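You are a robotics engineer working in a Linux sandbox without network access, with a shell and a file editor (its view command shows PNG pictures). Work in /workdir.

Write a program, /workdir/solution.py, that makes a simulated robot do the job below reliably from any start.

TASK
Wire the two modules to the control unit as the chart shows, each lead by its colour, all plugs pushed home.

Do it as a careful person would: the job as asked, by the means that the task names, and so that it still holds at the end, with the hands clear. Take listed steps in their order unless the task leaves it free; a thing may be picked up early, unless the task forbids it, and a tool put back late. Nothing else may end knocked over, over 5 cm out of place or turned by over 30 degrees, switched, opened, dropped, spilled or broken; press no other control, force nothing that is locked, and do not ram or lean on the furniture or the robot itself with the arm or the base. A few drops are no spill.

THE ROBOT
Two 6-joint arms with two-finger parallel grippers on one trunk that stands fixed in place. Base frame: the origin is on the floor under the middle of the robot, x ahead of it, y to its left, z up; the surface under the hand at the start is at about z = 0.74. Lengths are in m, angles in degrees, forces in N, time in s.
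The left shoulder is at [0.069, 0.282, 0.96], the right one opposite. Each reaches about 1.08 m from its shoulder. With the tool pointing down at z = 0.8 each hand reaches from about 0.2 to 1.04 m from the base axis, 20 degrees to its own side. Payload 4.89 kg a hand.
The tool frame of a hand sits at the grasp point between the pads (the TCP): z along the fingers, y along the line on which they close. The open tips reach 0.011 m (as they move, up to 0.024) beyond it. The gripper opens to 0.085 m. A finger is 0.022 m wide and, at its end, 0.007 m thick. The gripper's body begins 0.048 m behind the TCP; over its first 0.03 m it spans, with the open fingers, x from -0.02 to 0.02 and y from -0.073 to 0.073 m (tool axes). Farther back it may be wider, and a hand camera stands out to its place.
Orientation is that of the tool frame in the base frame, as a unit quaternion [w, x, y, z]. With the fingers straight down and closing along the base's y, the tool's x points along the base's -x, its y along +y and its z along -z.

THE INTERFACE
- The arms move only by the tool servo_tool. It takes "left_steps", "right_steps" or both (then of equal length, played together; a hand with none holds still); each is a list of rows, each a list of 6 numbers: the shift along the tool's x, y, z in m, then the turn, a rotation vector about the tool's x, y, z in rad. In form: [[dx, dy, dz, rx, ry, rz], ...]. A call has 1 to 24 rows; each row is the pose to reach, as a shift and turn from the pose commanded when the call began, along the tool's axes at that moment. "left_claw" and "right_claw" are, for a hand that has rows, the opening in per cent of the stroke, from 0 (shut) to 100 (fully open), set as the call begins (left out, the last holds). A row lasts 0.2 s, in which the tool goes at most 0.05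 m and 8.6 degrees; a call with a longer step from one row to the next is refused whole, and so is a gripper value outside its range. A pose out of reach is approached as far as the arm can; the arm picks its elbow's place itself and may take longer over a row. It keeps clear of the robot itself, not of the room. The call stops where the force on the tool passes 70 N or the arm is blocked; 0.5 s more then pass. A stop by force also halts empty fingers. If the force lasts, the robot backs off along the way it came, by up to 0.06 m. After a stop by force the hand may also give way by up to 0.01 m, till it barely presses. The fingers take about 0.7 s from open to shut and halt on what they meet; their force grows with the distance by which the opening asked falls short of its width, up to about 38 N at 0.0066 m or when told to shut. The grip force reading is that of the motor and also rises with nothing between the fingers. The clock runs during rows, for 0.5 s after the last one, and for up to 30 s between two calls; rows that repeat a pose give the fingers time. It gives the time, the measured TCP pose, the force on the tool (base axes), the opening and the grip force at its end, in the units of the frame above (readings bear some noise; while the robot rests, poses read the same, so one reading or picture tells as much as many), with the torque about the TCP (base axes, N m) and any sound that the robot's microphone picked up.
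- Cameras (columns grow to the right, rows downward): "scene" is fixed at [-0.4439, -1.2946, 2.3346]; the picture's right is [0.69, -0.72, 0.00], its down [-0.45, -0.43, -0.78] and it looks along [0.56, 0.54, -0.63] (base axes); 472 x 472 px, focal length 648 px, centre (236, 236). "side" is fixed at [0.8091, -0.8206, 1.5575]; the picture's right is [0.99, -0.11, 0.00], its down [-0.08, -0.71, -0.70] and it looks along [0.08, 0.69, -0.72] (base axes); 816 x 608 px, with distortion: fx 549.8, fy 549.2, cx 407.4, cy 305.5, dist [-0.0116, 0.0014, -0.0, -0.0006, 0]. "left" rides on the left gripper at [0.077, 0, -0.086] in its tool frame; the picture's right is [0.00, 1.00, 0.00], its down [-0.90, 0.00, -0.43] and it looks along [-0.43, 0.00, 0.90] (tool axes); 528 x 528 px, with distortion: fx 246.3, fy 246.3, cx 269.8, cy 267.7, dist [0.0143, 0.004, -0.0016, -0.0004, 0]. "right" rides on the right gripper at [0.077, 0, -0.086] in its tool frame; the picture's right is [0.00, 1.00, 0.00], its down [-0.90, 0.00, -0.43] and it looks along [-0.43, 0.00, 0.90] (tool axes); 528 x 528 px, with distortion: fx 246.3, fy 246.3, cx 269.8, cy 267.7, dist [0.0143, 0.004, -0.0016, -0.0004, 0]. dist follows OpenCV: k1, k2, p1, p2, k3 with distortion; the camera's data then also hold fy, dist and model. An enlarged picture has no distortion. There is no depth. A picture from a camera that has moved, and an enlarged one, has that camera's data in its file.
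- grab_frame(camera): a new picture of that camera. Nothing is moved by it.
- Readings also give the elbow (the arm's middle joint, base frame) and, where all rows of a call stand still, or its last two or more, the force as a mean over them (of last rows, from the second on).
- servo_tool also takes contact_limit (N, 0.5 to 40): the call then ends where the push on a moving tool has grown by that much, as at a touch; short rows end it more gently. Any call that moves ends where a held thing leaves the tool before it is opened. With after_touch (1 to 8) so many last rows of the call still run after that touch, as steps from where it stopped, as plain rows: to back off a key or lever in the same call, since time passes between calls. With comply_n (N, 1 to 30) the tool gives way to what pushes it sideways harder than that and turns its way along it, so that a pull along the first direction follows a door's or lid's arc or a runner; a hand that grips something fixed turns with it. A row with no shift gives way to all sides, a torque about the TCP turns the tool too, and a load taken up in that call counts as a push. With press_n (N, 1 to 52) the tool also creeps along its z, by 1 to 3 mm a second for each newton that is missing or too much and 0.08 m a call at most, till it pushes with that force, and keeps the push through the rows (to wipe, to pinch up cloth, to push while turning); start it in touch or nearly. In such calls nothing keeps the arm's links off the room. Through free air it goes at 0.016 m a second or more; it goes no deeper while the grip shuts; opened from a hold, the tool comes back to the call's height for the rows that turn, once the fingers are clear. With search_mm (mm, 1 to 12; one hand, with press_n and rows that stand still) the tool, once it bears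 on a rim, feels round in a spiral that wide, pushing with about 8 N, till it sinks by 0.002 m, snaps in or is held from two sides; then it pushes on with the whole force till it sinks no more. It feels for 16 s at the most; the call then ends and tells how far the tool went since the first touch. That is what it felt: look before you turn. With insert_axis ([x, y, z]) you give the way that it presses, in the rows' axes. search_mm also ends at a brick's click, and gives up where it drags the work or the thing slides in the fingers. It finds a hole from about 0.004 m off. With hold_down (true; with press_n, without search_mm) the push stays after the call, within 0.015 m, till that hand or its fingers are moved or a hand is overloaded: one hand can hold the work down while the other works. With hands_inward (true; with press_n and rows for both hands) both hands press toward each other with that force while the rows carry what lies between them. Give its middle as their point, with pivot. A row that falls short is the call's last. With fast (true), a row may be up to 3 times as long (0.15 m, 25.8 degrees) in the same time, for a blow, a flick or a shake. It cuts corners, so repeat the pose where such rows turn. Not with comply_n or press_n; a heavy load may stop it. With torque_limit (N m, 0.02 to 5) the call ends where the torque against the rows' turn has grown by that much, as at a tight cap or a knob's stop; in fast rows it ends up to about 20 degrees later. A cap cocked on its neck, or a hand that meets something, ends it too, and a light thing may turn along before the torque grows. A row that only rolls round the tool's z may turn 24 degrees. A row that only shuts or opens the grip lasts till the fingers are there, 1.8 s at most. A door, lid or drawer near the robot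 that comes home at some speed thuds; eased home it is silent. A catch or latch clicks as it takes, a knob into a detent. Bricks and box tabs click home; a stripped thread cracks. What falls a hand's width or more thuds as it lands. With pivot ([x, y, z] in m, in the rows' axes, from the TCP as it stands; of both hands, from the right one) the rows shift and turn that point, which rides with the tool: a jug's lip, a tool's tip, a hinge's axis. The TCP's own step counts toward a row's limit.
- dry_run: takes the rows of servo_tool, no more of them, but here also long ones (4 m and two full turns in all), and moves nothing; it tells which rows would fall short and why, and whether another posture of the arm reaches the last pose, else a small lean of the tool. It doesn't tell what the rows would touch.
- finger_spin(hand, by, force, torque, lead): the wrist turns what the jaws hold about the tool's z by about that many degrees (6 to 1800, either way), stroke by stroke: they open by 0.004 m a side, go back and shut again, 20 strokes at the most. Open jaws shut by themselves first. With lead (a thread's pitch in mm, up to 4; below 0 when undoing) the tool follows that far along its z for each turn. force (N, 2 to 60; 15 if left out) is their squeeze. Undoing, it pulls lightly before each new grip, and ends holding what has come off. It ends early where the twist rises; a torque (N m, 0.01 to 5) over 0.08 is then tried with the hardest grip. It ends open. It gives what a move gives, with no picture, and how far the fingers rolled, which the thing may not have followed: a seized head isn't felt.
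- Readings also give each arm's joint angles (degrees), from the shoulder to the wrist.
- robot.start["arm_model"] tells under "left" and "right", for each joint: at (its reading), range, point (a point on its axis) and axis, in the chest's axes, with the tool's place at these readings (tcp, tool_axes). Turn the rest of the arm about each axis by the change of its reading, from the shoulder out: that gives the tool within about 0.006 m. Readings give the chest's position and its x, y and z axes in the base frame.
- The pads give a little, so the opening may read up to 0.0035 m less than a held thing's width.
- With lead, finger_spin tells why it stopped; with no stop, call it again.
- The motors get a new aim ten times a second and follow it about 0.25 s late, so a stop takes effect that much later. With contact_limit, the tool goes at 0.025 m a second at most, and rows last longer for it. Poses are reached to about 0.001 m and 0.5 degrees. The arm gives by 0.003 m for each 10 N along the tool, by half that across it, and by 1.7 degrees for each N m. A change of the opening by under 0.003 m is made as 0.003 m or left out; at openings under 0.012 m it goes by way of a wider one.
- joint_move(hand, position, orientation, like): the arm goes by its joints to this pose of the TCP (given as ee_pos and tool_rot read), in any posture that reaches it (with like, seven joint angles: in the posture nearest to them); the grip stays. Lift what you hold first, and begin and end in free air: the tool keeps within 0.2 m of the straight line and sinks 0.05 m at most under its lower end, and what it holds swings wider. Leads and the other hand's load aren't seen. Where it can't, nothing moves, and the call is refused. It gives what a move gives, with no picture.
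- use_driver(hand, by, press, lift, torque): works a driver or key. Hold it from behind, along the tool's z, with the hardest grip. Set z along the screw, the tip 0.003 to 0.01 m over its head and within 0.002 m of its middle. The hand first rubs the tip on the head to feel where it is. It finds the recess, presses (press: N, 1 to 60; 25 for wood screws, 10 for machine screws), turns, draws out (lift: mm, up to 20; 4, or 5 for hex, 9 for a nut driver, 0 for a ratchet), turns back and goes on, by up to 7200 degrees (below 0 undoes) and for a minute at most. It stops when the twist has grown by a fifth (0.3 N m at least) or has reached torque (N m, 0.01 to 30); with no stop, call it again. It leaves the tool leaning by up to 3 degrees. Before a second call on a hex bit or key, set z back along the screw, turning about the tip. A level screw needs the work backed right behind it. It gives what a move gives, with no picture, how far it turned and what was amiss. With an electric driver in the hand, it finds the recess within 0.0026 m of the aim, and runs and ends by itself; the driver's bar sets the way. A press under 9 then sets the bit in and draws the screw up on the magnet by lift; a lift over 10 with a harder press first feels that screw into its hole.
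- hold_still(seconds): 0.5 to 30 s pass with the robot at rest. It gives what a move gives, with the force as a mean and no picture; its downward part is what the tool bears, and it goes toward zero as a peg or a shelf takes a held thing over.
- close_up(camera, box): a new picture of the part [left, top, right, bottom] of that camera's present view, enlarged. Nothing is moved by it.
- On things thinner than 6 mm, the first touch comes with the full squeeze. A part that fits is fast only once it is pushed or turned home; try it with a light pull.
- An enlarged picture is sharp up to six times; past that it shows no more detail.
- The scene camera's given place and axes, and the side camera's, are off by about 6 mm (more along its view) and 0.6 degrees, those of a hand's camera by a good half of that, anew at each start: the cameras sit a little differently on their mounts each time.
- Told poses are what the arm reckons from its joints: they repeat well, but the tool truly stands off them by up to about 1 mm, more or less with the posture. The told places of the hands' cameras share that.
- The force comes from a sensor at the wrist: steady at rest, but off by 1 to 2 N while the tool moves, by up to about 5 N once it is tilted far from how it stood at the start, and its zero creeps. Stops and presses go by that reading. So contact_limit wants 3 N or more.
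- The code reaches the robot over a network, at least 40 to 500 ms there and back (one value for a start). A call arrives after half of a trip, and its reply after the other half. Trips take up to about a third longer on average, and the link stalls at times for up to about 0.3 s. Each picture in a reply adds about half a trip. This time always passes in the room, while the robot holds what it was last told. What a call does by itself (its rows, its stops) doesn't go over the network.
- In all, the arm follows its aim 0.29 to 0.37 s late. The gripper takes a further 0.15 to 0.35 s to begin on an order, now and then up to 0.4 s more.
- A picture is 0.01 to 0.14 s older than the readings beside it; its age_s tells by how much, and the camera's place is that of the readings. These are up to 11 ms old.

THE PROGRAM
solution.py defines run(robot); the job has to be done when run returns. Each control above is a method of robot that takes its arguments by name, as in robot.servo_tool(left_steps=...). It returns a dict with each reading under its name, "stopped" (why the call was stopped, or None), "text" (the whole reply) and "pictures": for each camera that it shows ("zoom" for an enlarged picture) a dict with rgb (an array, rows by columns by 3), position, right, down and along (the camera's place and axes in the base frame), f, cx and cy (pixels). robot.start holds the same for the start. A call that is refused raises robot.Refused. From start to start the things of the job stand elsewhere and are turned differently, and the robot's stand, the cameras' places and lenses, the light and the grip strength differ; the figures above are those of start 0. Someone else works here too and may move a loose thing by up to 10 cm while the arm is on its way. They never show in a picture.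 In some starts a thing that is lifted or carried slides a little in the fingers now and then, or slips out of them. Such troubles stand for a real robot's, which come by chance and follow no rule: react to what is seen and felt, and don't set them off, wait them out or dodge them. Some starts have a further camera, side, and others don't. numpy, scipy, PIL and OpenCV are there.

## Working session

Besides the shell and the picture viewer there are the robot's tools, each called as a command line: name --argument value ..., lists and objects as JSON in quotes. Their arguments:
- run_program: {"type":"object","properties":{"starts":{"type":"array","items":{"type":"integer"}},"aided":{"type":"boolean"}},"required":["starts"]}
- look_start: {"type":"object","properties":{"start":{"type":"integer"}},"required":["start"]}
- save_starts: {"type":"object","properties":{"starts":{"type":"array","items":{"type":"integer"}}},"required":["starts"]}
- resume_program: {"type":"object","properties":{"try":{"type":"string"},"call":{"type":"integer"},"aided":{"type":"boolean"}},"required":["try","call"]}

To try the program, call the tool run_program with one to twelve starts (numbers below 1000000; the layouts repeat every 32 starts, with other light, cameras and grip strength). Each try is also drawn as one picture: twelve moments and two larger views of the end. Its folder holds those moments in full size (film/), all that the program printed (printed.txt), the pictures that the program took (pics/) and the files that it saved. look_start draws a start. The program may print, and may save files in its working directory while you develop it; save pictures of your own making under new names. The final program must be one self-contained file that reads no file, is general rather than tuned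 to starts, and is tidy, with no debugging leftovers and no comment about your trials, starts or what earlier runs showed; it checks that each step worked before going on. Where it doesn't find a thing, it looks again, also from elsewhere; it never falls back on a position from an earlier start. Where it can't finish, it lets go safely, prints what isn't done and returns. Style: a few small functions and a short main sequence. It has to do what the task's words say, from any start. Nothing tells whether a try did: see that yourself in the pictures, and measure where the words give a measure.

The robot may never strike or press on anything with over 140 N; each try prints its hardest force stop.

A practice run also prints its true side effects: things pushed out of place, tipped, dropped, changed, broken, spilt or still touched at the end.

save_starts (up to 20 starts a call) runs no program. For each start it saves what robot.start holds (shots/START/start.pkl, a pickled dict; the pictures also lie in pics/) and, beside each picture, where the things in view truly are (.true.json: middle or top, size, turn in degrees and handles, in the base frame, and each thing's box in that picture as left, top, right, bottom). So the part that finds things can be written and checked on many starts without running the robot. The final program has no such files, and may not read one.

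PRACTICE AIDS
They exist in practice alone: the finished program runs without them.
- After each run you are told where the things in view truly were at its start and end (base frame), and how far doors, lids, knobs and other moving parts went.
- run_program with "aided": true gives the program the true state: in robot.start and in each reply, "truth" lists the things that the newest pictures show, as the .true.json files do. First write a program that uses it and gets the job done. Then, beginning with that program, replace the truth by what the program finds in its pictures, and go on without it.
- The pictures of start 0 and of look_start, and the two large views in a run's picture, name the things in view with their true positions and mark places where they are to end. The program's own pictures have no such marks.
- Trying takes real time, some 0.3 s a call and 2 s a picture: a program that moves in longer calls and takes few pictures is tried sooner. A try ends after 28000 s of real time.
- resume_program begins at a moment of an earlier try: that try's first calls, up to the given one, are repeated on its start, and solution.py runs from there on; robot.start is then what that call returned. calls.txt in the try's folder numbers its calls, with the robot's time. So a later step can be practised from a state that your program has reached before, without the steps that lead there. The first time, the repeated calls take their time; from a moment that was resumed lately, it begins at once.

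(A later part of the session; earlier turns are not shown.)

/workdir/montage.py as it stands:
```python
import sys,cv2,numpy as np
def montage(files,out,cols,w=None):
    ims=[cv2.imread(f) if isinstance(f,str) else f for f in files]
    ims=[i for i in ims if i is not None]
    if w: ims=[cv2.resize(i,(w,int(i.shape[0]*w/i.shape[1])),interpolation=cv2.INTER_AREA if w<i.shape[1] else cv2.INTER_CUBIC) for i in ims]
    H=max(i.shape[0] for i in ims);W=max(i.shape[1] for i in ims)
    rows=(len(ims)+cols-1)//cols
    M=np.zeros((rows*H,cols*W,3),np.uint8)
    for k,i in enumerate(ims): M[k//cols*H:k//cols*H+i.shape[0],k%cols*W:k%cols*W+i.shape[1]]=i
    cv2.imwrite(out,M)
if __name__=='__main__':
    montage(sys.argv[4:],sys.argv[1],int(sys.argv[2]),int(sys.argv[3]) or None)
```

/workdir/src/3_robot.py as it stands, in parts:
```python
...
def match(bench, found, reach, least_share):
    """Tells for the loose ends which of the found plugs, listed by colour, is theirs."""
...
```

run_program --starts '[0,1,2,3,4,5]'

```text
start 0: the program ran to its end; ended at 622 s after 372 calls; force stops 0; side effects: none; picture: runs/010_start0/film.png
truly, at the start (base frame, m): red lead middle [0.912, 0.479, 0.744]; red plug middle [0.811, 0.463, 0.748], turned 119.0 degrees; red plug middle [0.846, 0.402, 0.748], turned 119.0 degrees; blue lead middle [0.81, 0.064, 0.743]; blue plug middle [0.79, 0.349, 0.748], turned 2.0 degrees; blue plug middle [0.847, -0.22, 0.748], turned -170.0 degrees; black lead middle [0.97, -0.521, 0.744]; black plug middle [0.917, -0.434, 0.748], turned 52.0 degrees; black plug middle [0.873, -0.489, 0.748], turned 52.0 degrees; blue lead middle [0.71, 0.032, 0.743]; blue plug middle [0.751, 0.316, 0.748], turned -10.0 degrees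; blue plug middle [0.671, -0.252, 0.748], turned 172.0 degrees; orange lead middle [0.794, -0.091, 0.743]; orange plug middle [0.761, 0.191, 0.748], turned 3.0 degrees; orange plug middle [0.84, -0.372, 0.748], turned -170.0 degrees; first string module middle [0.925, 0.222, 0.786], turned -88.0 degrees
truly, at the end (base frame, m): red lead middle [0.746, 0.113, 0.767]; red plug middle [0.855, 0.05, 0.783], turned -91.0 degrees; red plug middle [0.811, 0.195, 0.783], turned -87.0 degrees; blue lead middle [0.726, 0.037, 0.759]; blue plug middle [0.811, 0.24, 0.783], turned -88.0 degrees; blue plug middle [0.857, -0.15, 0.783], turned -90.0 degrees; black lead middle [0.781, -0.168, 0.771]; black plug middle [0.854, -0.284, 0.783], turned -93.0 degrees; black plug middle [0.855, -0.052, 0.783], turned -86.0 degrees; blue lead middle [0.7, 0.132, 0.76]; blue plug middle [0.81, 0.285, 0.783], turned -87.0 degrees; blue plug middle [0.857, 0.0, 0.783], turned -90.0 degrees; orange lead middle [0.726, -0.051, 0.758]; orange plug middle [0.812, 0.15, 0.783], turned -87.0 degrees; orange plug middle [0.855, -0.24, 0.783], turned -90.0 degrees
the fingers didn't close on the black plug for B - #372 real time 14:18:14 1015 {servo_tool: 905, grab_frame: 18, close_up: 56}

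start 1: the program ran to its end; ended at 603 s after 420 calls; force stops 0; side effects: none; picture: runs/010_start1/film.png
truly, at the start (base frame, m): red lead middle [0.925, 0.476, 0.744]; red plug middle [0.826, 0.5, 0.748], turned 97.0 degrees; red plug middle [0.834, 0.43, 0.748], turned 97.0 degrees; blue lead middle [0.784, 0.145, 0.743]; blue plug middle [0.77, 0.431, 0.748], turned 3.0 degrees; blue plug middle [0.795, -0.142, 0.748], turned -177.0 degrees; black lead middle [0.948, -0.358, 0.744]; black plug middle [0.846, -0.368, 0.748], turned 116.0 degrees; black plug middle [0.877, -0.431, 0.748], turned 116.0 degrees; blue lead middle [0.698, 0.163, 0.744]; blue plug middle [0.712, 0.449, 0.748], turned -3.0 degrees; blue plug middle [0.697, -0.123, 0.748], turned -177.0 degrees; orange lead middle [0.697, -0.003, 0.743]; orange plug middle [0.744, 0.278, 0.748], turned -9.0 degrees; orange plug middle [0.653, -0.284, 0.748], turned 171.0 degrees; second string module middle [0.952, -0.162, 0.786], turned -90.0 degrees
truly, at the end (base frame, m): red lead middle [0.755, 0.162, 0.766]; red plug middle [0.856, 0.099, 0.783], turned -91.0 degrees; red plug middle [0.834, 0.235, 0.783], turned -89.0 degrees; blue lead middle [0.729, 0.083, 0.757]; blue plug middle [0.837, 0.281, 0.783], turned -92.0 degrees; blue plug middle [0.843, -0.101, 0.783], turned -88.0 degrees; black lead middle [0.778, -0.118, 0.772]; black plug middle [0.847, -0.235, 0.783], turned -90.0 degrees; black plug middle [0.855, -0.002, 0.783], turned -87.0 degrees; blue lead middle [0.712, 0.184, 0.76]; blue plug middle [0.838, 0.326, 0.783], turned -91.0 degrees; blue plug middle [0.857, 0.049, 0.783], turned -90.0 degrees; orange lead middle [0.729, -0.003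, 0.761]; orange plug middle [0.832, 0.191, 0.783], turned -90.0 degrees; orange plug middle [0.846, -0.191, 0.784], turned -87.0 degrees
stopped in row 5 (right hand): the held thing left the tool; the commanded pose is now the measured one
the fingers didn't close on the red plug for A +
the fingers didn't close on the red plug for A +
the fingers didn't close on the red plug for A +
the blue plug for unit LINK didn't snap in #420 real time 14:18:15 1081 {servo_tool: 976, grab_frame: 18, close_up: 54}

start 2: the program ran to its end; ended at 629 s after 386 calls; force stops 0; side effects: none; picture: runs/010_start2/film.png
truly, at the start (base frame, m): red lead middle [0.989, 0.462, 0.744]; red plug middle [0.919, 0.535, 0.748], turned 63.0 degrees; red plug middle [0.888, 0.472, 0.748], turned 63.0 degrees; blue lead middle [0.764, 0.189, 0.744]; blue plug middle [0.76, 0.475, 0.748], turned 2.0 degrees; blue plug middle [0.779, -0.097, 0.748], turned -171.0 degrees; black lead middle [1.034, -0.4, 0.744]; black plug middle [0.97, -0.32, 0.748], turned 59.0 degrees; black plug middle [0.934, -0.38, 0.748], turned 59.0 degrees; blue lead middle [0.664, 0.102, 0.743]; blue plug middle [0.68, 0.388, 0.748], turned -3.0 degrees; blue plug middle [0.649, -0.184, 0.748], turned 177.0 degrees; orange lead middle [0.772, 0.012, 0.743]; orange plug middle [0.816, 0.294, 0.748], turned -8.0 degrees; orange plug middle [0.729, -0.27, 0.748], turned 171.0 degrees; first string module middle [0.957, 0.321, 0.787], turned -86.0 degrees
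truly, at the end (base frame, m): red lead middle [0.793, 0.225, 0.769]; red plug middle [0.855, 0.148, 0.783], turned -90.0 degrees; red plug middle [0.844, 0.29, 0.783], turned -86.0 degrees; blue lead middle [0.712, 0.229, 0.758]; blue plug middle [0.839, 0.38, 0.783], turned -85.0 degrees; blue plug middle [0.857, 0.099, 0.783], turned -90.0 degrees; black lead middle [0.781, -0.067, 0.771]; black plug middle [0.853, -0.182, 0.783], turned -87.0 degrees; black plug middle [0.856, 0.048, 0.783], turned -89.0 degrees; blue lead middle [0.729, 0.135, 0.758]; blue plug middle [0.842, 0.335, 0.783], turned -84.0 degrees; blue plug middle [0.839, -0.048, 0.783], turned -85.0 degrees; orange lead middle [0.739, 0.044, 0.758]; orange plug middle [0.847, 0.245, 0.783], turned -84.0 degrees; orange plug middle [0.847, -0.138, 0.784], turned -83.0 degrees
 #386 real time 14:18:15 1034 {servo_tool: 926, grab_frame: 18, close_up: 60}

start 3: the program ran to its end; ended at 630 s after 388 calls; force stops 0; side effects: none; picture: runs/010_start3/film.png
truly, at the start (base frame, m): red lead middle [1.036, 0.441, 0.744]; red plug middle [0.935, 0.439, 0.748], turned 111.0 degrees; red plug middle [0.96, 0.374, 0.748], turned 111.0 degrees; blue lead middle [0.805, 0.044, 0.743]; blue plug middle [0.82, 0.33, 0.748], turned -4.0 degrees; blue plug middle [0.78, -0.241, 0.748], turned 175.0 degrees; black lead middle [0.892, -0.452, 0.744]; black plug middle [0.805, -0.4, 0.748], turned 79.0 degrees; black plug middle [0.791, -0.469, 0.748], turned 79.0 degrees; blue lead middle [0.68, -0.077, 0.743]; blue plug middle [0.695, 0.209, 0.748], turned -3.0 degrees; blue plug middle [0.666, -0.363, 0.748], turned 177.0 degrees; orange lead middle [0.758, -0.109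, 0.743]; orange plug middle [0.823, 0.167, 0.748], turned -18.0 degrees; orange plug middle [0.715, -0.39, 0.748], turned 168.0 degrees; second string module middle [0.923, -0.217, 0.786], turned -87.0 degrees
truly, at the end (base frame, m): red lead middle [0.756, 0.113, 0.766]; red plug middle [0.856, 0.045, 0.783], turned -91.0 degrees; red plug middle [0.833, 0.19, 0.782], turned -90.0 degrees; blue lead middle [0.732, 0.145, 0.758]; blue plug middle [0.837, 0.28, 0.783], turned -92.0 degrees; blue plug middle [0.857, -0.006, 0.783], turned -89.0 degrees; black lead middle [0.762, -0.169, 0.773]; black plug middle [0.812, -0.29, 0.783], turned -90.0 degrees; black plug middle [0.855, -0.057, 0.783], turned -87.0 degrees; blue lead middle [0.713, 0.04, 0.758]; blue plug middle [0.836, 0.235, 0.783], turned -91.0 degrees; blue plug middle [0.806, -0.155, 0.783], turned -89.0 degrees; orange lead middle [0.714, -0.052, 0.758]; orange plug middle [0.831, 0.145, 0.783], turned -89.0 degrees; orange plug middle [0.809, -0.246, 0.784], turned -87.0 degrees
the black plug for unit - didn't snap in
box A isn't where it was #388 real time 14:18:38 1069 {servo_tool: 954, grab_frame: 20, close_up: 64}

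start 4: the program ran to its end; ended at 916 s after 628 calls; force stops 0; side effects: none; picture: runs/010_start4/film.png
truly, at the start (base frame, m): red lead middle [0.992, 0.337, 0.744]; red plug middle [0.905, 0.389, 0.748], turned 79.0 degrees; red plug middle [0.891, 0.321, 0.748], turned 79.0 degrees; blue lead middle [0.788, 0.056, 0.743]; blue plug middle [0.744, 0.339, 0.748], turned 9.0 degrees; blue plug middle [0.83, -0.228, 0.748], turned -171.0 degrees; black lead middle [0.948, -0.459, 0.744]; black plug middle [0.846, -0.459, 0.748], turned 110.0 degrees; black plug middle [0.87, -0.524, 0.748], turned 110.0 degrees; blue lead middle [0.666, 0.039, 0.743]; blue plug middle [0.648, 0.325, 0.748], turned 4.0 degrees; blue plug middle [0.684, -0.247, 0.748], turned -176.0 degrees; orange lead middle [0.724, -0.16, 0.743]; orange plug middle [0.742, 0.124, 0.748], turned -3.0 degrees; orange plug middle [0.709, -0.444, 0.748], turned 177.0 degrees
truly, at the end (base frame, m): red lead middle [0.746, 0.054, 0.766]; red plug middle [0.855, -0.004, 0.782], turned -91.0 degrees; red plug middle [0.814, 0.134, 0.783], turned -86.0 degrees; blue lead middle [0.656, 0.046, 0.724]; blue plug middle [0.813, 0.225, 0.783], turned -87.0 degrees; blue plug middle [0.558, -0.052, 0.55], turned 62.0 degrees; black lead middle [0.781, -0.22, 0.769]; black plug middle [0.855, -0.334, 0.782], turned -93.0 degrees; black plug middle [0.855, -0.105, 0.783], turned -87.0 degrees; blue lead middle [0.722, -0.019, 0.761]; blue plug middle [0.815, 0.18, 0.783], turned -87.0 degrees; blue plug middle [0.857, -0.2, 0.783], turned -91.0 degrees; orange lead middle [0.728, -0.093, 0.758]; orange plug middle [0.816, 0.09, 0.783], turned -88.0 degrees; orange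 plug middle [0.855, -0.29, 0.783], turned -90.0 degrees
the blue plug for unit LINK isn't seen
the blue plug for unit LINK isn't seen
the blue plug for unit LINK isn't seen
the orange plug for B + didn't snap in
the orange plug for B + didn't snap in
Not done: the blue plug for unit LINK isn't home. #628 real time 14:18:38 1692 {servo_tool: 1526, grab_frame: 53, close_up: 64}

start 5: the program ran to its end; ended at 534 s after 322 calls; force stops 0; side effects: none; picture: runs/010_start5/film.png
truly, at the start (base frame, m): red lead middle [0.963, 0.39, 0.744]; red plug middle [0.868, 0.425, 0.748], turned 90.0 degrees; red plug middle [0.868, 0.355, 0.748], turned 90.0 degrees; blue lead middle [0.764, 0.068, 0.743]; blue plug middle [0.748, 0.354, 0.748], turned 3.0 degrees; blue plug middle [0.778, -0.219, 0.748], turned -177.0 degrees; black lead middle [0.986, -0.423, 0.744]; black plug middle [0.887, -0.398, 0.748], turned 96.0 degrees; black plug middle [0.894, -0.468, 0.748], turned 96.0 degrees; blue lead middle [0.671, -0.051, 0.743]; blue plug middle [0.661, 0.236, 0.748], turned 2.0 degrees; blue plug middle [0.681, -0.337, 0.748], turned -178.0 degrees; orange lead middle [0.737, -0.063, 0.743]; orange plug middle [0.732, 0.222, 0.748], turned 4.0 degrees; orange plug middle [0.73, -0.347, 0.748], turned 177.0 degrees
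truly, at the end (base frame, m): red lead middle [0.749, 0.11, 0.767]; red plug middle [0.855, 0.05, 0.783], turned -91.0 degrees; red plug middle [0.821, 0.185, 0.783], turned -88.0 degrees; blue lead middle [0.703, 0.128, 0.758]; blue plug middle [0.822, 0.275, 0.783], turned -89.0 degrees; blue plug middle [0.857, 0.0, 0.783], turned -90.0 degrees; black lead middle [0.764, -0.155, 0.771]; black plug middle [0.83, -0.269, 0.783], turned -95.0 degrees; black plug middle [0.855, -0.051, 0.783], turned -87.0 degrees; blue lead middle [0.711, 0.046, 0.76]; blue plug middle [0.823, 0.23, 0.783], turned -89.0 degrees; blue plug middle [0.837, -0.135, 0.783], turned -92.0 degrees; orange lead middle [0.71, -0.045, 0.759]; orange plug middle [0.82, 0.14, 0.783], turned -89.0 degrees; orange plug middle [0.832, -0.225, 0.783], turned -92.0 degrees
 #322 real time 14:18:15 906 {servo_tool: 813, grab_frame: 16, close_up: 52}
```

```bash
cd /workdir; cut -c1-210 runs/010_start1/log.txt | grep -v "survey" | head -215
```

```text
#22 calibrated [0.99 0.98 1.   1.   1.   1.   1.   1.  ] {unit: [870.4 49.8 740.0|-0 0 0], A: [849.9 258.6 740.0|-2 0 0], B: [852.6 -162.0 740.0|0 0 0]} [array([ 1.1,  1.1, -9.6,  0.4, -3.5, -4.3]), array([ 2.6
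#27 == clear blue plug for unit LINK [796.0 -139.8 747.2|-88 -1 5]
#29   examine blue plug for unit LINK [794.5 -139.9 749.0|-88 -0 2] [0.85]
#31   examine blue plug for unit LINK [794.3 -140.1 748.8|-87 0 3] [0.85]
#33   gripped right 0.0301 off [-0.2 -0.4 -0.0|-0 0 -0] [-0.2 -1.1  2.6] yaw 90 tilt 15 floor 0.007
#33   lay blue plug for unit LINK [651.0 -99.8 748.0|-109 0 0] cost 0.038
#34    STOP right stopped in row 5 (right hand): the held thing left the tool; [ 0.2 -0.7 -0.8]
stopped in row 5 (right hand): the held thing left the tool; the commanded pose is now the measured one
#39 == clear blue plug for unit LINK [795.2 -142.4 746.6|-86 1 4]
#41   examine blue plug for unit LINK [792.2 -142.1 748.9|-87 -0 2] [0.86]
#43   examine blue plug for unit LINK [792.5 -141.9 749.0|-86 0 2] [0.85]
#45   gripped right 0.0301 off [-0.2 -0.2 0.4|-0 -0 0] [ 0.5 -0.9  0.7] yaw 90 tilt 15 floor 0.007
#45   lay blue plug for unit LINK [650.2 -112.4 748.0|-109 0 0] cost 0.037
#54 == connect red plug for unit + 0
#54 make_ready red plug for unit + [824.8 499.1 748.0|-172 0 0] turn 172
#56   examine red plug for unit + [825.2 500.2 748.7|-174 -1 -0] [0.83]
#58   examine red plug for unit + [824.7 500.2 749.2|-173 -1 0] [0.79]
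#60   gripped left 0.0167 off [0.4 0.0 0.1|0 -0 -0] [ 0.  -0.9  0.8] yaw 180 tilt 15 floor 0.001
#60   lay red plug for unit + [766.7 478.3 748.0|-80 0 0] cost 0.01
#69   examine red plug for unit + [766.2 479.6 748.5|-85 -1 -0] [0.97]
#71   examine red plug for unit + [766.2 479.6 749.5|-85 0 -0] [0.93]
#73   gripped left 0.0167 off [0.1 0.1 -0.3|0 -0 0] [ 0.  -0.7  0.9] yaw 0 tilt 15 floor 0.001
#76   box unit [0.4 0.0 1.0|0 0 0] 0.33
#78   hold [0.7 0.6 0.4|-0 -3 -0] 0.48 1 width 0.0167
#79   lined up [ 0.   0.1  0.   0.5 -0.8 -7.6]
#80     push 6.8 [-9.9  1.3  3. ] False 0.0167
#81     push 5.3 [-14.3   1.7   2.4] False 0.0167
#82     push 4.0 [-20.3   2.    3.6] False 0.0167
#83     push -0.9 [-13.8   0.4   2.7] True 0.0167
#87   box unit [-0.0 0.2 1.0|-0 0 0] 0.69
#87   is_home red plug for unit + [0.1 -0.0 -0.1|-0 -0 -0] 0.95
#87 == connect red plug for A + 0
#92   examine red plug for A + [702.0 328.9 748.5|87 -0 -2] [0.18] [703.2 324.4 754.6|83 4 -34] [0.92]
#94   examine red plug for A + [706.1 330.7 748.1|84 -1 -2] [0.28] [703.1 324.6 754.8|84 4 -34] [0.92]
#96   gripped left 0.0229 off [0.1 -0.1 -0.2|0 0 -0] [0.1 0.1 0.3] yaw 0 tilt 15 floor 0.007
the fingers didn't close on the red plug for A +
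#98 == connect red plug for A + 1
#103   examine red plug for A + [700.9 326.7 748.1|94 0 -3] [0.15] [703.3 323.4 753.7|87 4 56] [0.68]
#105   examine red plug for A + [705.5 329.4 748.4|88 -1 -3] [0.3] [703.2 323.4 755.0|87 4 152] [0.91]
#107   gripped left 0.0223 off [-0.2 -0.3 0.3|0 -0 -0] [ 0.3 -0.3  0.2] yaw 0 tilt 15 floor 0.007
the fingers didn't close on the red plug for A +
#109 == connect red plug for A + 2
#114   examine red plug for A + [701.0 327.3 748.1|93 0 -2] [0.17] [703.4 320.9 757.7|86 6 62] [0.71]
#116   examine red plug for A + [705.7 328.9 748.3|89 -1 -3] [0.26] [703.3 323.1 755.2|87 5 152] [0.92]
#118   gripped left 0.0223 off [-0.2 0.2 -0.3|-0 -0 0] [ 0.3 -0.3  0.4] yaw 0 tilt 15 floor 0.007
the fingers didn't close on the red plug for A +
#120 == connect red plug for A + 3
#125   examine red plug for A + [701.3 326.7 747.9|94 0 -3] [0.17] [703.5 320.8 757.1|88 6 62] [0.7]
#127   examine red plug for A + [705.0 328.6 748.6|86 -0 1] [0.13] [703.3 322.5 755.5|89 5 154] [0.91]
#129   gripped left 0.0173 off [-0.5 -0.4 0.4|0 0 -0] [ 0.  -0.1  1.2] yaw 0 tilt 15 floor 0.007
#131   box A [0.7 0.2 1.0|0 0 0] 0.33
#133   hold [1.7 -0.2 -4.3|0 4 0] 0.52 1 width 0.0173
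#135   hold [0.6 0.1 -0.6|0 -0 0] 0.48 1 width 0.0173
#136   lined up [ 0.9 -0.1 -0.4  3.7 -7.   3.9]
#137     push 5.8 [-5.5  1.2  1.4] False 0.0173
#138     push 4.1 [-9.2  1.4  1.8] False 0.0173
#139     push 3.1 [-15.2   2.4   3. ] False 0.0173
#140     push -0.5 [-12.6   2.1   2.3] True 0.0173
#144   box A [-0.8 0.0 0.8|-0 0 0] 0.75
#144   is_home red plug for A + [-0.2 0.1 0.5|-0 2 0] 0.95
#146 == connect black plug for unit - 0
#146 make_ready black plug for unit - [877.1 -431.2 748.0|-155 0 0] turn 205
#148   examine black plug for unit - [876.9 -430.9 746.6|-154 1 0] [0.96]
#150   examine black plug for unit - [877.1 -430.9 747.8|-154 1 0] [0.79]
#152   gripped right 0.0167 off [-0.2 -0.0 -0.1|-0 -0 0] [-0.4 -1.   0.2] yaw 180 tilt 15 floor 0.001
#152   lay black plug for unit - [772.3 -371.6 748.0|80 0 0] cost 0.0
#161   examine black plug for unit - [772.2 -370.6 747.0|83 -1 -0] [0.93]
#163   examine black plug for unit - [772.1 -370.6 747.9|83 -1 -0] [0.83]
#165   gripped right 0.0167 off [0.0 0.2 0.0|0 0 0] [-1.1 -1.2  0.1] yaw 0 tilt 15 floor 0.001
#168   box unit [-3.1 -1.3 3.1|-1 0 0] 0.19
#170   hold [3.0 0.1 -2.5|0 -4 -0] 0.62 1 width 0.0173
#172   hold [0.4 0.3 -0.1|0 -0 -0] 0.62 1 width 0.0173
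#173   lined up [-0.2  0.1 -0.2 -2.1  1.  -2.6]
#174     push 4.2 [ 0.1 -0.3 -0.8] False 0.0173
#175     push 1.7 [-2.7  0.9 -0.2] False 0.0173
#176     push -0.4 [-3.5  1.3 -2.8] False 0.0173
#177     push -1.6 [-9.3  0.8 -2.4] False 0.0173
#178     push -2.0 [-15.1   0.3  -1.7] False 0.0173
#179     push -3.0 [-24.6  -3.3   1.9] False 0.0167
#180     push -3.4 [-29.6  -1.6   1.6] False 0.0167
#181     push -5.7 [-32.1  -2.3   1.4] False 0.0167
#182     push -6.6 [-38.   -2.4   1.1] False 0.0167
#183     push -9.7 [-37.9  -2.1  -0.5] True 0.0167
#187   box unit [3.5 1.3 0.8|1 0 0] 0.67
#187   is_home black plug for unit - [-0.1 0.2 -0.0|-0 0 0] 0.63
#187 == connect black plug for B - 0
#191   examine black plug for B - [755.5 -137.7 747.0|-56 -1 0] [0.97]
#193   examine black plug for B - [755.8 -137.6 747.8|-56 -0 0] [0.82]
#195   gripped right 0.0167 off [-0.9 0.3 0.2|0 -0 0] [-0.6 -0.7  0.2] yaw 0 tilt 15 floor 0.001
#197   box B [-0.1 -1.3 1.3|-0 0 0] 0.24
#199   hold [2.5 0.2 -1.7|-0 -6 0] 0.58 1 width 0.0167
#203   hold [0.7 0.2 -0.6|-0 -1 0] 0.5 1 width 0.0167
#205   lined up [-0.2  0.4  0.3 -2.9  0.6  4.3]
#206     push 5.2 [-2.7  1.5 -0.8] False 0.0167
#207     push 3.6 [-7.9  1.7  0.8] False 0.0167
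#208     push 2.1 [-15.1   0.9   2. ] False 0.0167
#209     push 1.8 [-22.    0.2   3.2] False 0.0167
#210     push 0.5 [-28.5   0.2   2.1] False 0.0167
#211     push -1.4 [-31.7  -3.2   2.3] False 0.0167
#212     push -7.5 [-20.8  -4.4  -2.4] False 0.0167
#213     push -7.8 [-31.3  -4.8   0.8] False 0.0167
#214     push -9.9 [-31.6  -5.7   1.9] True 0.0167
#218   box B [7.6 -3.3 0.8|3 0 0] 0.58
#218   is_home black plug for B - [-0.5 1.1 0.2|-2 0 1] 0.55
#218 == connect orange plug for A - 0
#222   examine orange plug for A - [746.0 276.4 749.0|77 -1 -0] [0.97]
#224   examine orange plug for A - [746.1 276.1 749.3|77 0 -0] [0.95]
#226   gripped left 0.0173 off [-0.6 0.4 0.1|-0 0 -0] [ 0.2 -0.2  1. ] yaw 0 tilt 15 floor 0.001
#228   box A [1.0 0.7 1.2|0 0 0] 0.28
#230   hold [3.3 0.7 -0.9|0 -4 -0] 0.58 1 width 0.0173
#233   hold [-0.1 0.1 0.4|0 -0 -0] 0.62 1 width 0.0173
#234   lined up [ 0.5 -0.2 -0.4 -7.9  4.1  5.5]
#235     push 5.5 [-5.9  0.2  1.4] False 0.0173
#236     push 3.8 [-10.4   1.1   1.6] False 0.0173
#237     push 3.1 [-16.    1.5   3.1] False 0.0173
#238     push -0.6 [-15.1   1.2   2.4] True 0.0173
#242   box A [-0.8 0.0 0.9|-0 0 0] 0.54
#242   is_home orange plug for A - [-1.4 -0.1 1.5|0 -0 -0] 0.97
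#242 == blue lead blue plug for A OUT 0
#247   examine blue plug for A OUT [740.0 369.0 749.4|133 -0 -0] [0.97]
#249   examine blue plug for A OUT [739.9 368.8 749.9|133 1 -0] [0.97]
#251   gripped left 0.0167 off [-0.1 0.3 0.1|-0 -0 -0] [-0.1 -0.2  0.4] yaw 0 tilt 7 floor 0.001
#256   tug [0.0004 0.0003]
#259   tug [0.0003 0.0006]
#262   tug [0.0004 0.014 ]
#266   examine blue plug for B IN [651.3 -99.1 748.8|-117 1 -0] [0.97]
#268   examine blue plug for B IN [651.4 -98.9 749.6|-117 3 -0] [0.95]
#270   gripped right 0.0173 off [-0.3 1.2 0.3|0 0 0] [-1.5 -0.8  0.9] yaw 0 tilt 15 floor 0.001
#271 == connect blue plug for B IN 0
#273   box B [0.5 -1.9 0.8|-0 0 0] 0.24
#275   hold [1.6 1.4 0.8|0 1 0] 0.6 1 width 0.0173
#276   lined up [ 0.4 -0.2  0.1 -1.6  1.4 -4.5]
#277     push 6.0 [-5.5  1.8  1.4] False 0.0167
#278     push 4.6 [-11.2  -0.1   2.6] False 0.0167
#279     push 1.7 [-11.3  -0.9   1.2] False 0.0167
#280     push -0.1 [-14.9  -2.    2.3] True 0.0167
#284   box B [-0.8 0.2 0.9|0 0 0] 0.56
#284   is_home blue plug for B IN [-0.1 -0.0 0.4|0 1 -0] 0.97
#284 == connect blue plug for A OUT 0
#287   box A [0.5 -1.1 1.3|-0 0 0] 0.23
#289   hold [0.8 0.6 1.3|0 -0 -0] 0.52 1 width 0.0173
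#290   lined up [ 0.  -0.1 -0.4 -6.   2.8  2.5]
#291     push 5.5 [-6.4  1.7  1.4] False 0.0173
#292     push 3.9 [-10.9   0.    2.8] False 0.0173
#293     push 0.6 [-7.5  0.8  1.2] True 0.0173
#297   box A [-0.4 -0.1 1.1|0 0 0] 0.66
#297   is_home blue plug for A OUT [-0.3 -0.1 0.4|-0 1 -0] 0.97
#297 == blue lead blue plug for A IN 0
#302   examine blue plug for A IN [708.0 447.0 749.2|80 -1 -0] [0.97]
#304   examine blue plug for A IN [707.7 446.8 749.5|80 0 -0] [0.95]
#306   gripped left 0.0173 off [-0.6 0.1 -0.1|-0 0 0] [ 0.6 -1.1  0.4] yaw 0 tilt 15 floor 0.001
#310   examine blue plug for unit LINK [693.6 -119.0 748.3|-79 0 0] [0.97]
#312   examine blue plug for unit LINK [693.6 -118.6 749.4|-79 2 -0] [0.95]
#314   gripped right 0.0167 off [-0.1 -0.1 6.3|-0 0 0] [-0.7 -0.3  0.1] yaw 0 tilt 15 floor 0.007
#315 == connect blue plug for unit LINK 0
#317   box unit [0.4 -0.7 0.9|0 0 0] 0.37
#319   hold [3.5 -0.0 -1.0|-0 -2 0] 0.52 1 width 0.0173
#321   hold [0.2 0.2 -0.1|-0 0 -0] 0.52 1 width 0.0173
#322   lined up [ 0.5  0.5  0.4  5.5  3.8 -0.5]
#323     push 6.7 [-5.1 -0.9  0.3] False 0.0173
#324     push 4.4 [-10.4  -2.3   1.9] False 0.0167
#325     push 4.4 [-17.7  -4.1   1.9] False 0.0167
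#326     push 3.7 [-26.7  -4.4   1.3] False 0.0167
#327     push 3.5 [-34.2  -5.3   2.7] False 0.0167
#328     push 3.4 [-38.4  -4.6   3.1] False 0.0173
#329     push 0.7 [-39.5  -2.3   2.2] False 0.0173
#330     push -4.6 [-34.1  -2.4   1.5] False 0.0167
#331     push -5.8 [-38.6  -2.6   1.4] False 0.0173
#332     push -8.0 [-39.6  -2.2   1.8] False 0.0173
#333     push -8.0 [-50.1  -3.1   1.9] False 0.0173
#334     push -8.0 [-56.   -4.4   2.6] False 0.0173
#336   hold [-10.7 -0.1 2.0|0 3 0] 0.45 1 width 0.0173
#340   hold [-4.7 -0.0 0.2|0 -0 -0] 0.68 1 width 0.0173
#344   hold [0.0 -0.2 0.1|0 -0 0] 0.68 1 width 0.0173
#346   lined up [-0.1  0.4  0.1 -4.5 -3.7  0.5]
#347     push 14.1 [-26.7   0.3   3.3] False 0.0167
#349   hold [-0.4 0.2 0.2|-0 -0 0] 0.7 1 width 0.0167
#350   lined up [-0.5  0.4  0.2  4.   3.2 -1.5]
#351     push 7.3 [-11.7  -2.9   2.1] False 0.0167
#352     push 7.3 [-18.8  -4.5   3.7] False 0.0167
#353     push 7.4 [-27.8  -6.3   4.9] False 0.0167
#354     push 7.4 [-37.   -6.3   4.3] False 0.0167
#355     push 7.3 [-45.7  -6.9   4.6] False 0.0167
#356     push 7.3 [-54.9  -7.2   5.8] False 0.0167
the blue plug for unit LINK didn't snap in
#359    STOP right stopped in row 4 (right hand): the force on the tool changed [-0.5 -0.2  1.5]
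#362 == connect blue plug for unit LINK 1
#366   examine blue plug for unit LINK [788.2 41.9 748.7|-2 3 -0] [0.97]
#368   examine blue plug for unit LINK [788.0 42.1 749.8|-2 4 -0] [0.93]
#370   gripped right 0.0167 off [0.7 0.6 0.2|0 0 -0] [-0.5 -0.9  0.4] yaw 0 tilt 15 floor 0.001
#372   box unit [-0.3 -0.8 1.0|0 0 0] 0.29
#374   hold [2.6 0.6 0.0|-0 1 -0] 0.55 1 width 0.0167
#375   lined up [-0.3 -0.1  0.1 -2.1 -3.4 -2.4]
#376     push 5.3 [-4.1  0.   1.1] False 0.0167
#377     push 4.5 [-10.1  -3.    1.2] False 0.0167
#378     push 3.3 [-17.6  -4.1   1.9] False 0.0167
#379     push -0.4 [-14.   -0.1   1.8] True 0.0167
#383   box unit [-0.3 0.5 0.9|-0 0 0] 0.76
#383   is_home blue plug for unit LINK [-0.1 0.1 0.2|0 1 -0] 0.9
#383 == connect blue plug for A IN 0
#386   box A [0.2 -0.6 1.1|0 0 0] 0.22
#388   hold [1.6 0.7 0.6|0 -1 -0] 0.6 1 width 0.0173
#389   lined up [-0.3  0.   0.1 -2.  -2.9  1.5]
#390     push 5.8 [-6.4  0.2  2. ] False 0.0173
#391     push 4.9 [-11.8   1.1   2.9] False 0.0173
#392     push 3.5 [-18.6   0.7   3.1] False 0.0173
#393     push -0.7 [-14.7   1.4   2.4] True 0.0173
#397   box A [-0.9 0.2 1.3|-0 0 0] 0.52
#397   is_home blue plug for A IN [-0.1 -0.2 0.5|-0 1 0] 0.97
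#397 == connect orange plug for B + 0
#401   examine orange plug for B + [655.2 -275.2 748.6|-101 -1 0] [0.97]
#403   examine orange plug for B + [655.3 -274.8 749.1|-101 1 -0] [0.95]
#405   gripped right 0.0167 off [0.7 -0.5 -0.5|-0 -0 -0] [-0.9 -0.5 -0.7] yaw 0 tilt 15 floor 0.001
#407   box B [0.6 1.2 1.0|-0 0 0] 0.28
#409   hold [1.8 -0.2 -0.0|-0 -1 0] 0.55 1 width 0.0173
```

```bash
cd /workdir; cat > tmp/brief.py <<'E'
import sys,re
for f in sys.argv[1:]:
    print('=====',f); out=[];push=[]
    for l in open(f):
        l=l.rstrip()
        m=re.match(r'#(\d+)\s+push (\S+) \[\s*(\S+)\s+(\S+)\s+(\S+)\s*\](.*)',l)
        if m: push.append('%s:%.0f,%.0f,%.0f%s'%(m[2],-float(m[3]),float(m[4]),float(m[5]),'!' if 'True' in m[6] else '')); continue
        if push: print('      push',' '.join(push)); push=[]
        if re.search(r'calibrated|survey \d \[\]|lined up',l): continue
        m=re.search(r'examine .*\] \[([\d.]+)\]$',l)
        if m and float(m[1])>.75 and l.count('|')==1: continue
        print(re.sub(r' plug for| width.*','',l)[:170])
E
python3 tmp/brief.py runs/010_start4/log.txt | grep -v "survey 10" | tail -n +1 | cut -c1-190 | head -150
```

```text
===== runs/010_start4/log.txt
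#27 == clear orange A - [741.9 123.4 747.3|87 -2 -3]
#34   gripped left 0.017 off [-1.0 0.5 0.3|0 0 -0] [ 0.   0.1 -0.2] yaw 0 tilt 15 floor 0.001
#34   lay orange A - [631.9 93.4 748.0|107 0 0] cost 0.061
#41 == clear blue unit LINK [831.2 -231.6 747.6|100 -1 0]
#48   gripped right 0.03 off [0.5 -0.2 -0.2|-0 -0 -0] [-0.2 -0.3  0.4] yaw 90 tilt 15 floor 0.007
#48   lay blue unit LINK [656.2 -201.6 748.0|-106 0 0] cost 0.044
#56 == connect red unit + 0
#56 make_ready red unit + [905.1 388.7 748.0|168 0 0] turn 192
#62   gripped left 0.0166 off [0.1 0.0 0.1|0 -0 -0] [ 0.3 -0.3  0.4] yaw 180 tilt 15 floor 0.001
#62   lay red unit + [728.9 386.3 748.0|-80 0 0] cost 0.025
#75   gripped left 0.0166 off [0.1 -0.6 0.8|0 -0 -0] [ 0.  -0.2  1.2] yaw 0 tilt 15 floor 0.001
#78   box unit [1.1 -0.7 0.7|-0 0 0] 0.33
#80   hold [2.5 0.4 -0.6|-0 -2 0] 0.45 1
      push 5.6:9,4,3 4.4:15,4,4 3.8:18,3,3 -0.4:17,3,3!
#89   box unit [-0.7 0.8 1.2|0 0 0] 0.7
#89   is_home red unit + [0.1 -0.0 0.1|-0 1 0] 0.97
#89 == connect red A + 0
#98   gripped left 0.0166 off [-0.4 0.1 -0.6|-0 0 0] [ 0.4 -0.1  0.1] yaw 0 tilt 15 floor 0.001
#100   box A [0.5 0.3 1.0|0 0 0] 0.33
#102   hold [3.7 0.6 -0.6|-0 -2 0] 0.53 1
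#104   hold [0.6 0.0 -0.4|-0 -2 0] 0.55 1
      push 5.0:5,2,1 3.7:12,3,3 3.2:17,2,2 2.4:24,4,3 1.8:31,2,4 -1.9:28,0,1 -2.3:36,1,3 -4.9:35,-1,1 -13.2:19,-3,-4!
#118   box A [9.1 -1.7 0.8|1 0 0] 0.7
#118   is_home red A + [-0.5 0.5 0.6|-1 1 -1] 0.97
#120 == connect black unit - 0
#120 make_ready black unit - [870.4 -524.3 748.0|-160 0 0] turn 200
#126   gripped right 0.0166 off [-0.1 0.1 0.1|-0 0 -0] [-0.8  0.2 -0.2] yaw 180 tilt 15 floor 0.001
#126   lay black unit - [789.4 -474.4 748.0|80 0 0] cost 0.0
#139   gripped right 0.0166 off [-0.4 0.1 0.4|0 0 0] [-0.3  0.3  0.5] yaw 0 tilt 15 floor 0.001
#142   box unit [1.2 0.9 0.5|0 0 0] 0.31
#144   hold [-5.2 -0.4 5.0|1 6 0] 0.52 1
#148   hold [-0.1 -0.1 0.3|-0 -1 0] 0.37 9
      push 9.8:17,-1,-3
#154   hold [-0.9 -0.2 0.8|-0 -5 0] 0.52 1
#158   hold [7.1 0.9 -6.0|-0 -13 0] 0.5 9
#161   hold [1.1 -0.0 -1.3|0 -1 -0] 0.67 1
      push 5.0:3,0,2 3.7:8,-0,2 2.9:15,-1,3 1.6:21,-2,4 -1.3:20,-2,3 -6.6:14,-4,-0 -6.7:21,-3,1 -6.7:31,-3,3 -6.8:40,-4,4 -7.9:44,-2,4 -8.5:50,-1,3 -13.4:53,-2,2!
#180   box unit [6.9 -0.2 1.1|1 0 0] 0.64
#180   is_home black unit - [-0.3 0.0 -0.3|0 0 -1] 0.68
#180 == connect black B - 0
#188   gripped right 0.0166 off [-0.4 0.1 0.8|-0 0 0] [ 0.4  0.4 -0.4] yaw 0 tilt 15 floor 0.001
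#190   box B [0.7 0.9 0.9|0 0 0] 0.28
#192   hold [3.4 0.5 -1.6|-0 -3 0] 0.72 1
#194   hold [0.4 -0.1 -0.3|-0 -0 0] 0.6 1
      push 4.4:3,0,1 3.4:7,-0,-0 2.1:15,-1,1 1.5:21,-2,2 0.5:28,-2,3 -2.0:28,-2,3 -2.0:39,-2,3 -2.4:48,-3,5 -5.3:46,-0,2!
#208   box B [0.0 -0.3 1.0|0 0 0] 0.56
#208   is_home black B - [-0.1 0.7 -0.5|-2 0 0] 0.63
#208 == connect orange A - 0
#217   gripped left 0.017 off [0.0 0.4 5.4|0 0 0] [-0.2  0.3  0.5] yaw 0 tilt 15 floor 0.007
#219   box A [4.0 1.4 -1.0|0 0 0] 0.18
#221   hold [-0.0 0.7 1.2|-0 -0 -0] 0.6 1
      push 6.4:8,-1,6 3.9:9,-3,4!
#228   box A [-3.4 -1.4 0.9|-0 0 0] 0.53
#228   is_home orange A - [-0.7 -0.0 0.9|0 0 0] 0.97
#228 == blue lead blue A OUT 0
#236   gripped left 0.0166 off [0.6 -0.4 0.6|0 -0 -0] [ 0.4 -0.2 -0.1] yaw 0 tilt 15 floor 0.001
#241   tug [0.0178 0.0003]
#248    STOP right stopped in row 3 (right hand): the force on the tool changed [ 0.1  0.4 -0.1]
#250   gripped right 0.017 off [-0.4 0.5 9.0|-0 -0 0] [-0.5  0.4 -0.6] yaw 0 tilt 15 floor 0.007
#251 == connect blue B IN 0
#253   box B [-0.1 -1.7 1.2|0 0 0] 0.34
#255   hold [0.2 0.9 1.3|-0 0 -0] 0.58 1
      push 6.7:10,-1,4 5.6:15,-1,5 2.2:13,-0,2 0.5:19,-2,2!
#264   box B [-0.3 0.0 1.2|-0 0 0] 0.59
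#264   is_home blue B IN [-0.1 -0.0 0.2|-0 1 -0] 0.97
#264 == connect blue A OUT 0
#267   box A [-0.3 -1.5 1.1|-0 0 0] 0.28
#269   hold [1.2 0.4 0.3|-0 -1 0] 0.5 1
      push 5.6:5,0,1 4.3:12,2,3 0.4:9,0,1!
#277   box A [-0.4 0.4 1.4|0 0 0] 0.68
#277   is_home blue A OUT [-0.2 -0.1 0.4|0 1 -0] 0.97
#277 == blue lead blue A IN 0
#286   gripped left 0.0166 off [0.2 -0.2 0.6|-0 0 -0] [ 0.1 -0.2  0. ] yaw 0 tilt 15 floor 0.001
#296 survey 5 [blue unit LINK] {orange: [([712.3 -387.4 746.2|-82 2 0], 0.98)]}
#298   examine blue unit LINK [654.5 -209.4 748.0|-113 0 0] [0.]
the blue unit LINK isn't where it was
#300 == blue lead blue A IN 1
#310   gripped left 0.0166 off [0.5 0.3 -0.7|-0 -0 -0] [-0.2  0.   0.1] yaw 0 tilt 15 floor 0.001
#320 survey 5 [blue unit LINK] {orange: [([712.3 -387.0 745.8|-82 1 1], 0.98)]}
#322   examine blue unit LINK [654.5 -209.4 748.0|-113 0 0] [0.]
the blue unit LINK isn't where it was
#324 == blue lead blue A IN 2
#334   gripped left 0.0166 off [-0.2 -0.4 0.0|0 0 -0] [-0.2 -0.4  0.2] yaw 0 tilt 15 floor 0.001
#344 survey 5 [blue unit LINK] {orange: [([712.1 -386.1 747.1|-82 1 0], 0.98)]}
#346   examine blue unit LINK [654.5 -209.4 748.0|-113 0 0] [0.]
the blue unit LINK isn't where it was
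#348 == blue lead blue A IN 3
#358   gripped left 0.0166 off [0.1 -0.5 -0.3|-0 0 -0] [-0.2 -0.3  0. ] yaw 0 tilt 15 floor 0.001
#368 survey 5 [blue unit LINK] {orange: [([712.1 -385.9 746.6|-82 0 0], 0.98)]}
#370   examine blue unit LINK [654.5 -209.4 748.0|-113 0 0] [0.]
the blue unit LINK isn't where it was
#372 == connect blue unit LINK 0
#373   examine blue unit LINK [654.5 -209.4 748.0|-113 0 0] [0.]
the blue unit LINK isn't where it was
#373 == connect blue unit LINK 1
the blue unit LINK isn't seen
#396 == connect blue unit LINK 2
the blue unit LINK isn't seen
#417 == connect blue unit LINK 3
the blue unit LINK isn't seen
#438 == connect blue unit LINK 4
the blue unit LINK isn't seen
#459 == connect blue A IN 0
#465   gripped left 0.0166 off [-0.3 -0.6 0.4|0 0 -0] [-0.4 -0.6  0.3] yaw 0 tilt 15 floor 0.001
#467   box A [0.8 -0.9 1.1|0 0 0] 0.22
#469   hold [1.2 -0.0 0.4|0 -1 -0] 0.52 1
      push 5.1:8,0,2 2.9:9,-0,2 0.0:11,1,4!
#477   box A [-1.0 0.6 1.1|-0 0 0] 0.52
#477   is_home blue A IN [-0.1 -0.2 0.4|-0 1 -0] 0.97
#477 == connect orange B + 0
#485   gripped right 0.0166 off [0.4 0.6 -0.2|0 -0 0] [-0.5  0.  -0.2] yaw 0 tilt 15 floor 0.001
#487   box B [0.9 1.1 1.0|-0 0 0] 0.29
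#489   hold [4.1 0.9 -2.6|-0 -5 0] 0.5 1
#493   hold [0.2 0.0 -0.0|-0 -1 0] 0.52 1
      push 5.1:2,-1,-1 3.6:8,-0,-0 2.8:15,-1,1 2.3:23,-0,3 1.7:30,-0,4 1.1:37,-2,4 1.0:44,-2,4 -0.7:51,0,5 -3.5:49,-0,3 -5.7:50,-1,1 -8.2:52,-0,-1 -8.9:61,-1,1
#509   hold [-11.6 -0.3 4.7|0 3 0] 0.7 1
#510    HEARD heard: pop
#512   hold [0.2 0.1 0.2|0 0 -0] 0.7 1
      push 6.8:10,-0,4 6.0:16,-1,5 5.0:24,-1,5 2.7:25,-1,4 2.7:32,-1,6 2.6:42,-2,5 2.5:52,-3,7
#524   hold [-0.2 -0.2 -0.5|-0 0 0] 0.65 1
      push 7.2:12,-0,4 6.4:16,-1,4 5.7:23,-1,6 2.8:24,-1,4 2.8:31,-1,5 2.8:42,-2,5 2.7:51,-3,7 2.6:58,-1,8
the orange B + didn't snap in
#536    STOP right stopped in row 4 (right hand): the force on the tool changed [-0.4  0.8  1. ]
#539 == connect orange B + 1
#547    STOP right stopped in row 4 (right hand): the force on the tool changed [ 1.  -1.   1.8]
#549   gripped right 0.017 off [0.8 -0.9 4.4|-0 0 -0] [ 0.4 -1.3  1.3] yaw 0 tilt 15 floor 0.001
#551   box B [0.3 0.5 0.8|-0 0 0] 0.31
#553   hold [4.1 -0.8 -1.0|-0 -3 0] 0.47 1
#557   hold [1.8 0.5 -1.7|-0 -4 0] 0.55 1
#559   hold [0.0 -0.3 0.3|-0 0 -0] 0.55 1
      push 4.8:4,0,1 3.8:7,-0,2 3.0:15,-1,2 2.3:22,-1,3 1.8:30,-1,4 1.3:36,-0,5 1.2:42,-2,5 0.1:51,-1,7 -1.7:51,-2,5 -8.2:40,0,4 -9.3:47,-2,3 -9.2:57,-2,3
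#574   hold [-14.5 -0.1 3.6|-0 8 -0] 0.6 1
#577   hold [-0.1 -0.1 0.0|0 1 -0] 0.67 1
      push 7.8:12,1,5 6.6:19,-1,4 5.9:25,-1,6 4.7:32,-1,5 4.8:40,-0,6 4.9:49,-1,6 4.8:58,-2,6
#588   hold [-0.1 0.3 0.2|-0 -0 -0] 0.65 1
      push 7.3:12,0,3 7.0:16,1,4 5.8:24,-0,5 4.7:30,-0,6 4.8:39,-0,6 4.9:49,-1,6 4.9:59,-2,8
the orange B + didn't snap in
#599    STOP right stopped in row 4 (right hand): the force on the tool changed [0.  0.7 1.1]
#602 == connect orange B + 2
#610    STOP right stopped in row 4 (right hand): the force on the tool changed [ 0.6 -0.7  1.1]
#612   gripped right 0.017 off [-0.0 0.1 3.9|-0 0 0] [ 0.5 -1.9  1.7] yaw 0 tilt 15 floor 0.001
#614   box B [-0.1 -0.0 1.1|-0 0 0] 0.31
#616   hold [3.4 0.3 1.0|-0 -1 0] 0.6 1
      push 6.6:9,-1,4 5.4:14,-0,5 4.3:20,-1,6 0.4:16,-1,4!
#626   box B [-0.4 0.2 1.1|-0 0 0] 0.69
#626   is_home orange B + [-0.5 0.1 0.7|-0 1 0] 0.97
Not done: the blue unit LINK isn't home.
#628 real time 14:18:38 1692 {servo_tool: 1526, grab_frame: 53, close_up: 64}
```

```bash
cd /workdir; D=runs/010_start4/calls; grep survey runs/010_start4/log.txt | cut -c1-20 | tr '\n' ' ' | cut -c1-600; python3 montage.py tmp/m.png 4 400 $D/027.jpg $D/025.jpg $D/041.jpg $D/054.jpg $D/184.jpg $D/238.jpg $D/243.jpg $D/288.jpg; ls $D | tr '\n' ' ' | cut -c1-800
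```

```text
#27 survey 2 [] {red #41 survey 1 [] {ora #54 survey 1 [] {bla #56 survey 1 [] {red #69 survey 1 [] {red #92 survey 1 [] {red #120 survey 1 [] {bl #133 survey 1 [] {bl #182 survey 1 [] {bl #211 survey 1 [] {or #230 survey 1 [] {bl #238 survey 1 [] {or #241 survey 1 [] {or #243 survey 1 [] {or #280 survey 1 [] {bl #296 survey 5 [blue  #304 survey 1 [] {bl #320 survey 5 [blue  #328 survey 1 [] {bl #344 survey 5 [blue  #352 survey 1 [] {bl #368 survey 5 [blue  #396 survey 10 [blue #417 survey 10 [blue #438 survey 10 [blue #459 survey 10 [blue #479 survey 1 [] {or #542 survey 1 [] {or #605 survey 
003.jpg 005.jpg 007.jpg 009.jpg 011.jpg 014.jpg 016.jpg 018.jpg 020.jpg 022.jpg 025.jpg 027.jpg 030.jpg 032.jpg 041.jpg 044.jpg 046.jpg 054.jpg 056.jpg 058.jpg 060.jpg 069.jpg 071.jpg 073.jpg 078.jpg 080.jpg 089.jpg 092.jpg 094.jpg 096.jpg 100.jpg 102.jpg 104.jpg 118.jpg 120.jpg 122.jpg 124.jpg 133.jpg 135.jpg 137.jpg 142.jpg 144.jpg 148.jpg 154.jpg 158.jpg 161.jpg 180.jpg 182.jpg 184.jpg 186.jpg 190.jpg 192.jpg 194.jpg 208.jpg 211.jpg 213.jpg 215.jpg 219.jpg 221.jpg 228.jpg 230.jpg 232.jpg 234.jpg 238.jpg 241.jpg 243.jpg 245.jpg 247.jpg 253.jpg 255.jpg 264.jpg 267.jpg 269.jpg 277.jpg 280.jpg 282.jpg 284.jpg 288.jpg 290.jpg 292.jpg 294.jpg 296.jpg 298.jpg 304.jpg 306.jpg 308.jpg 312.jpg 314.jpg 316.jpg 318.jpg 320.jpg 322.jpg 328.jpg 330.jpg 332.jpg 336.jpg 338.jpg 340.jpg 342.jpg 344.jpg 
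```

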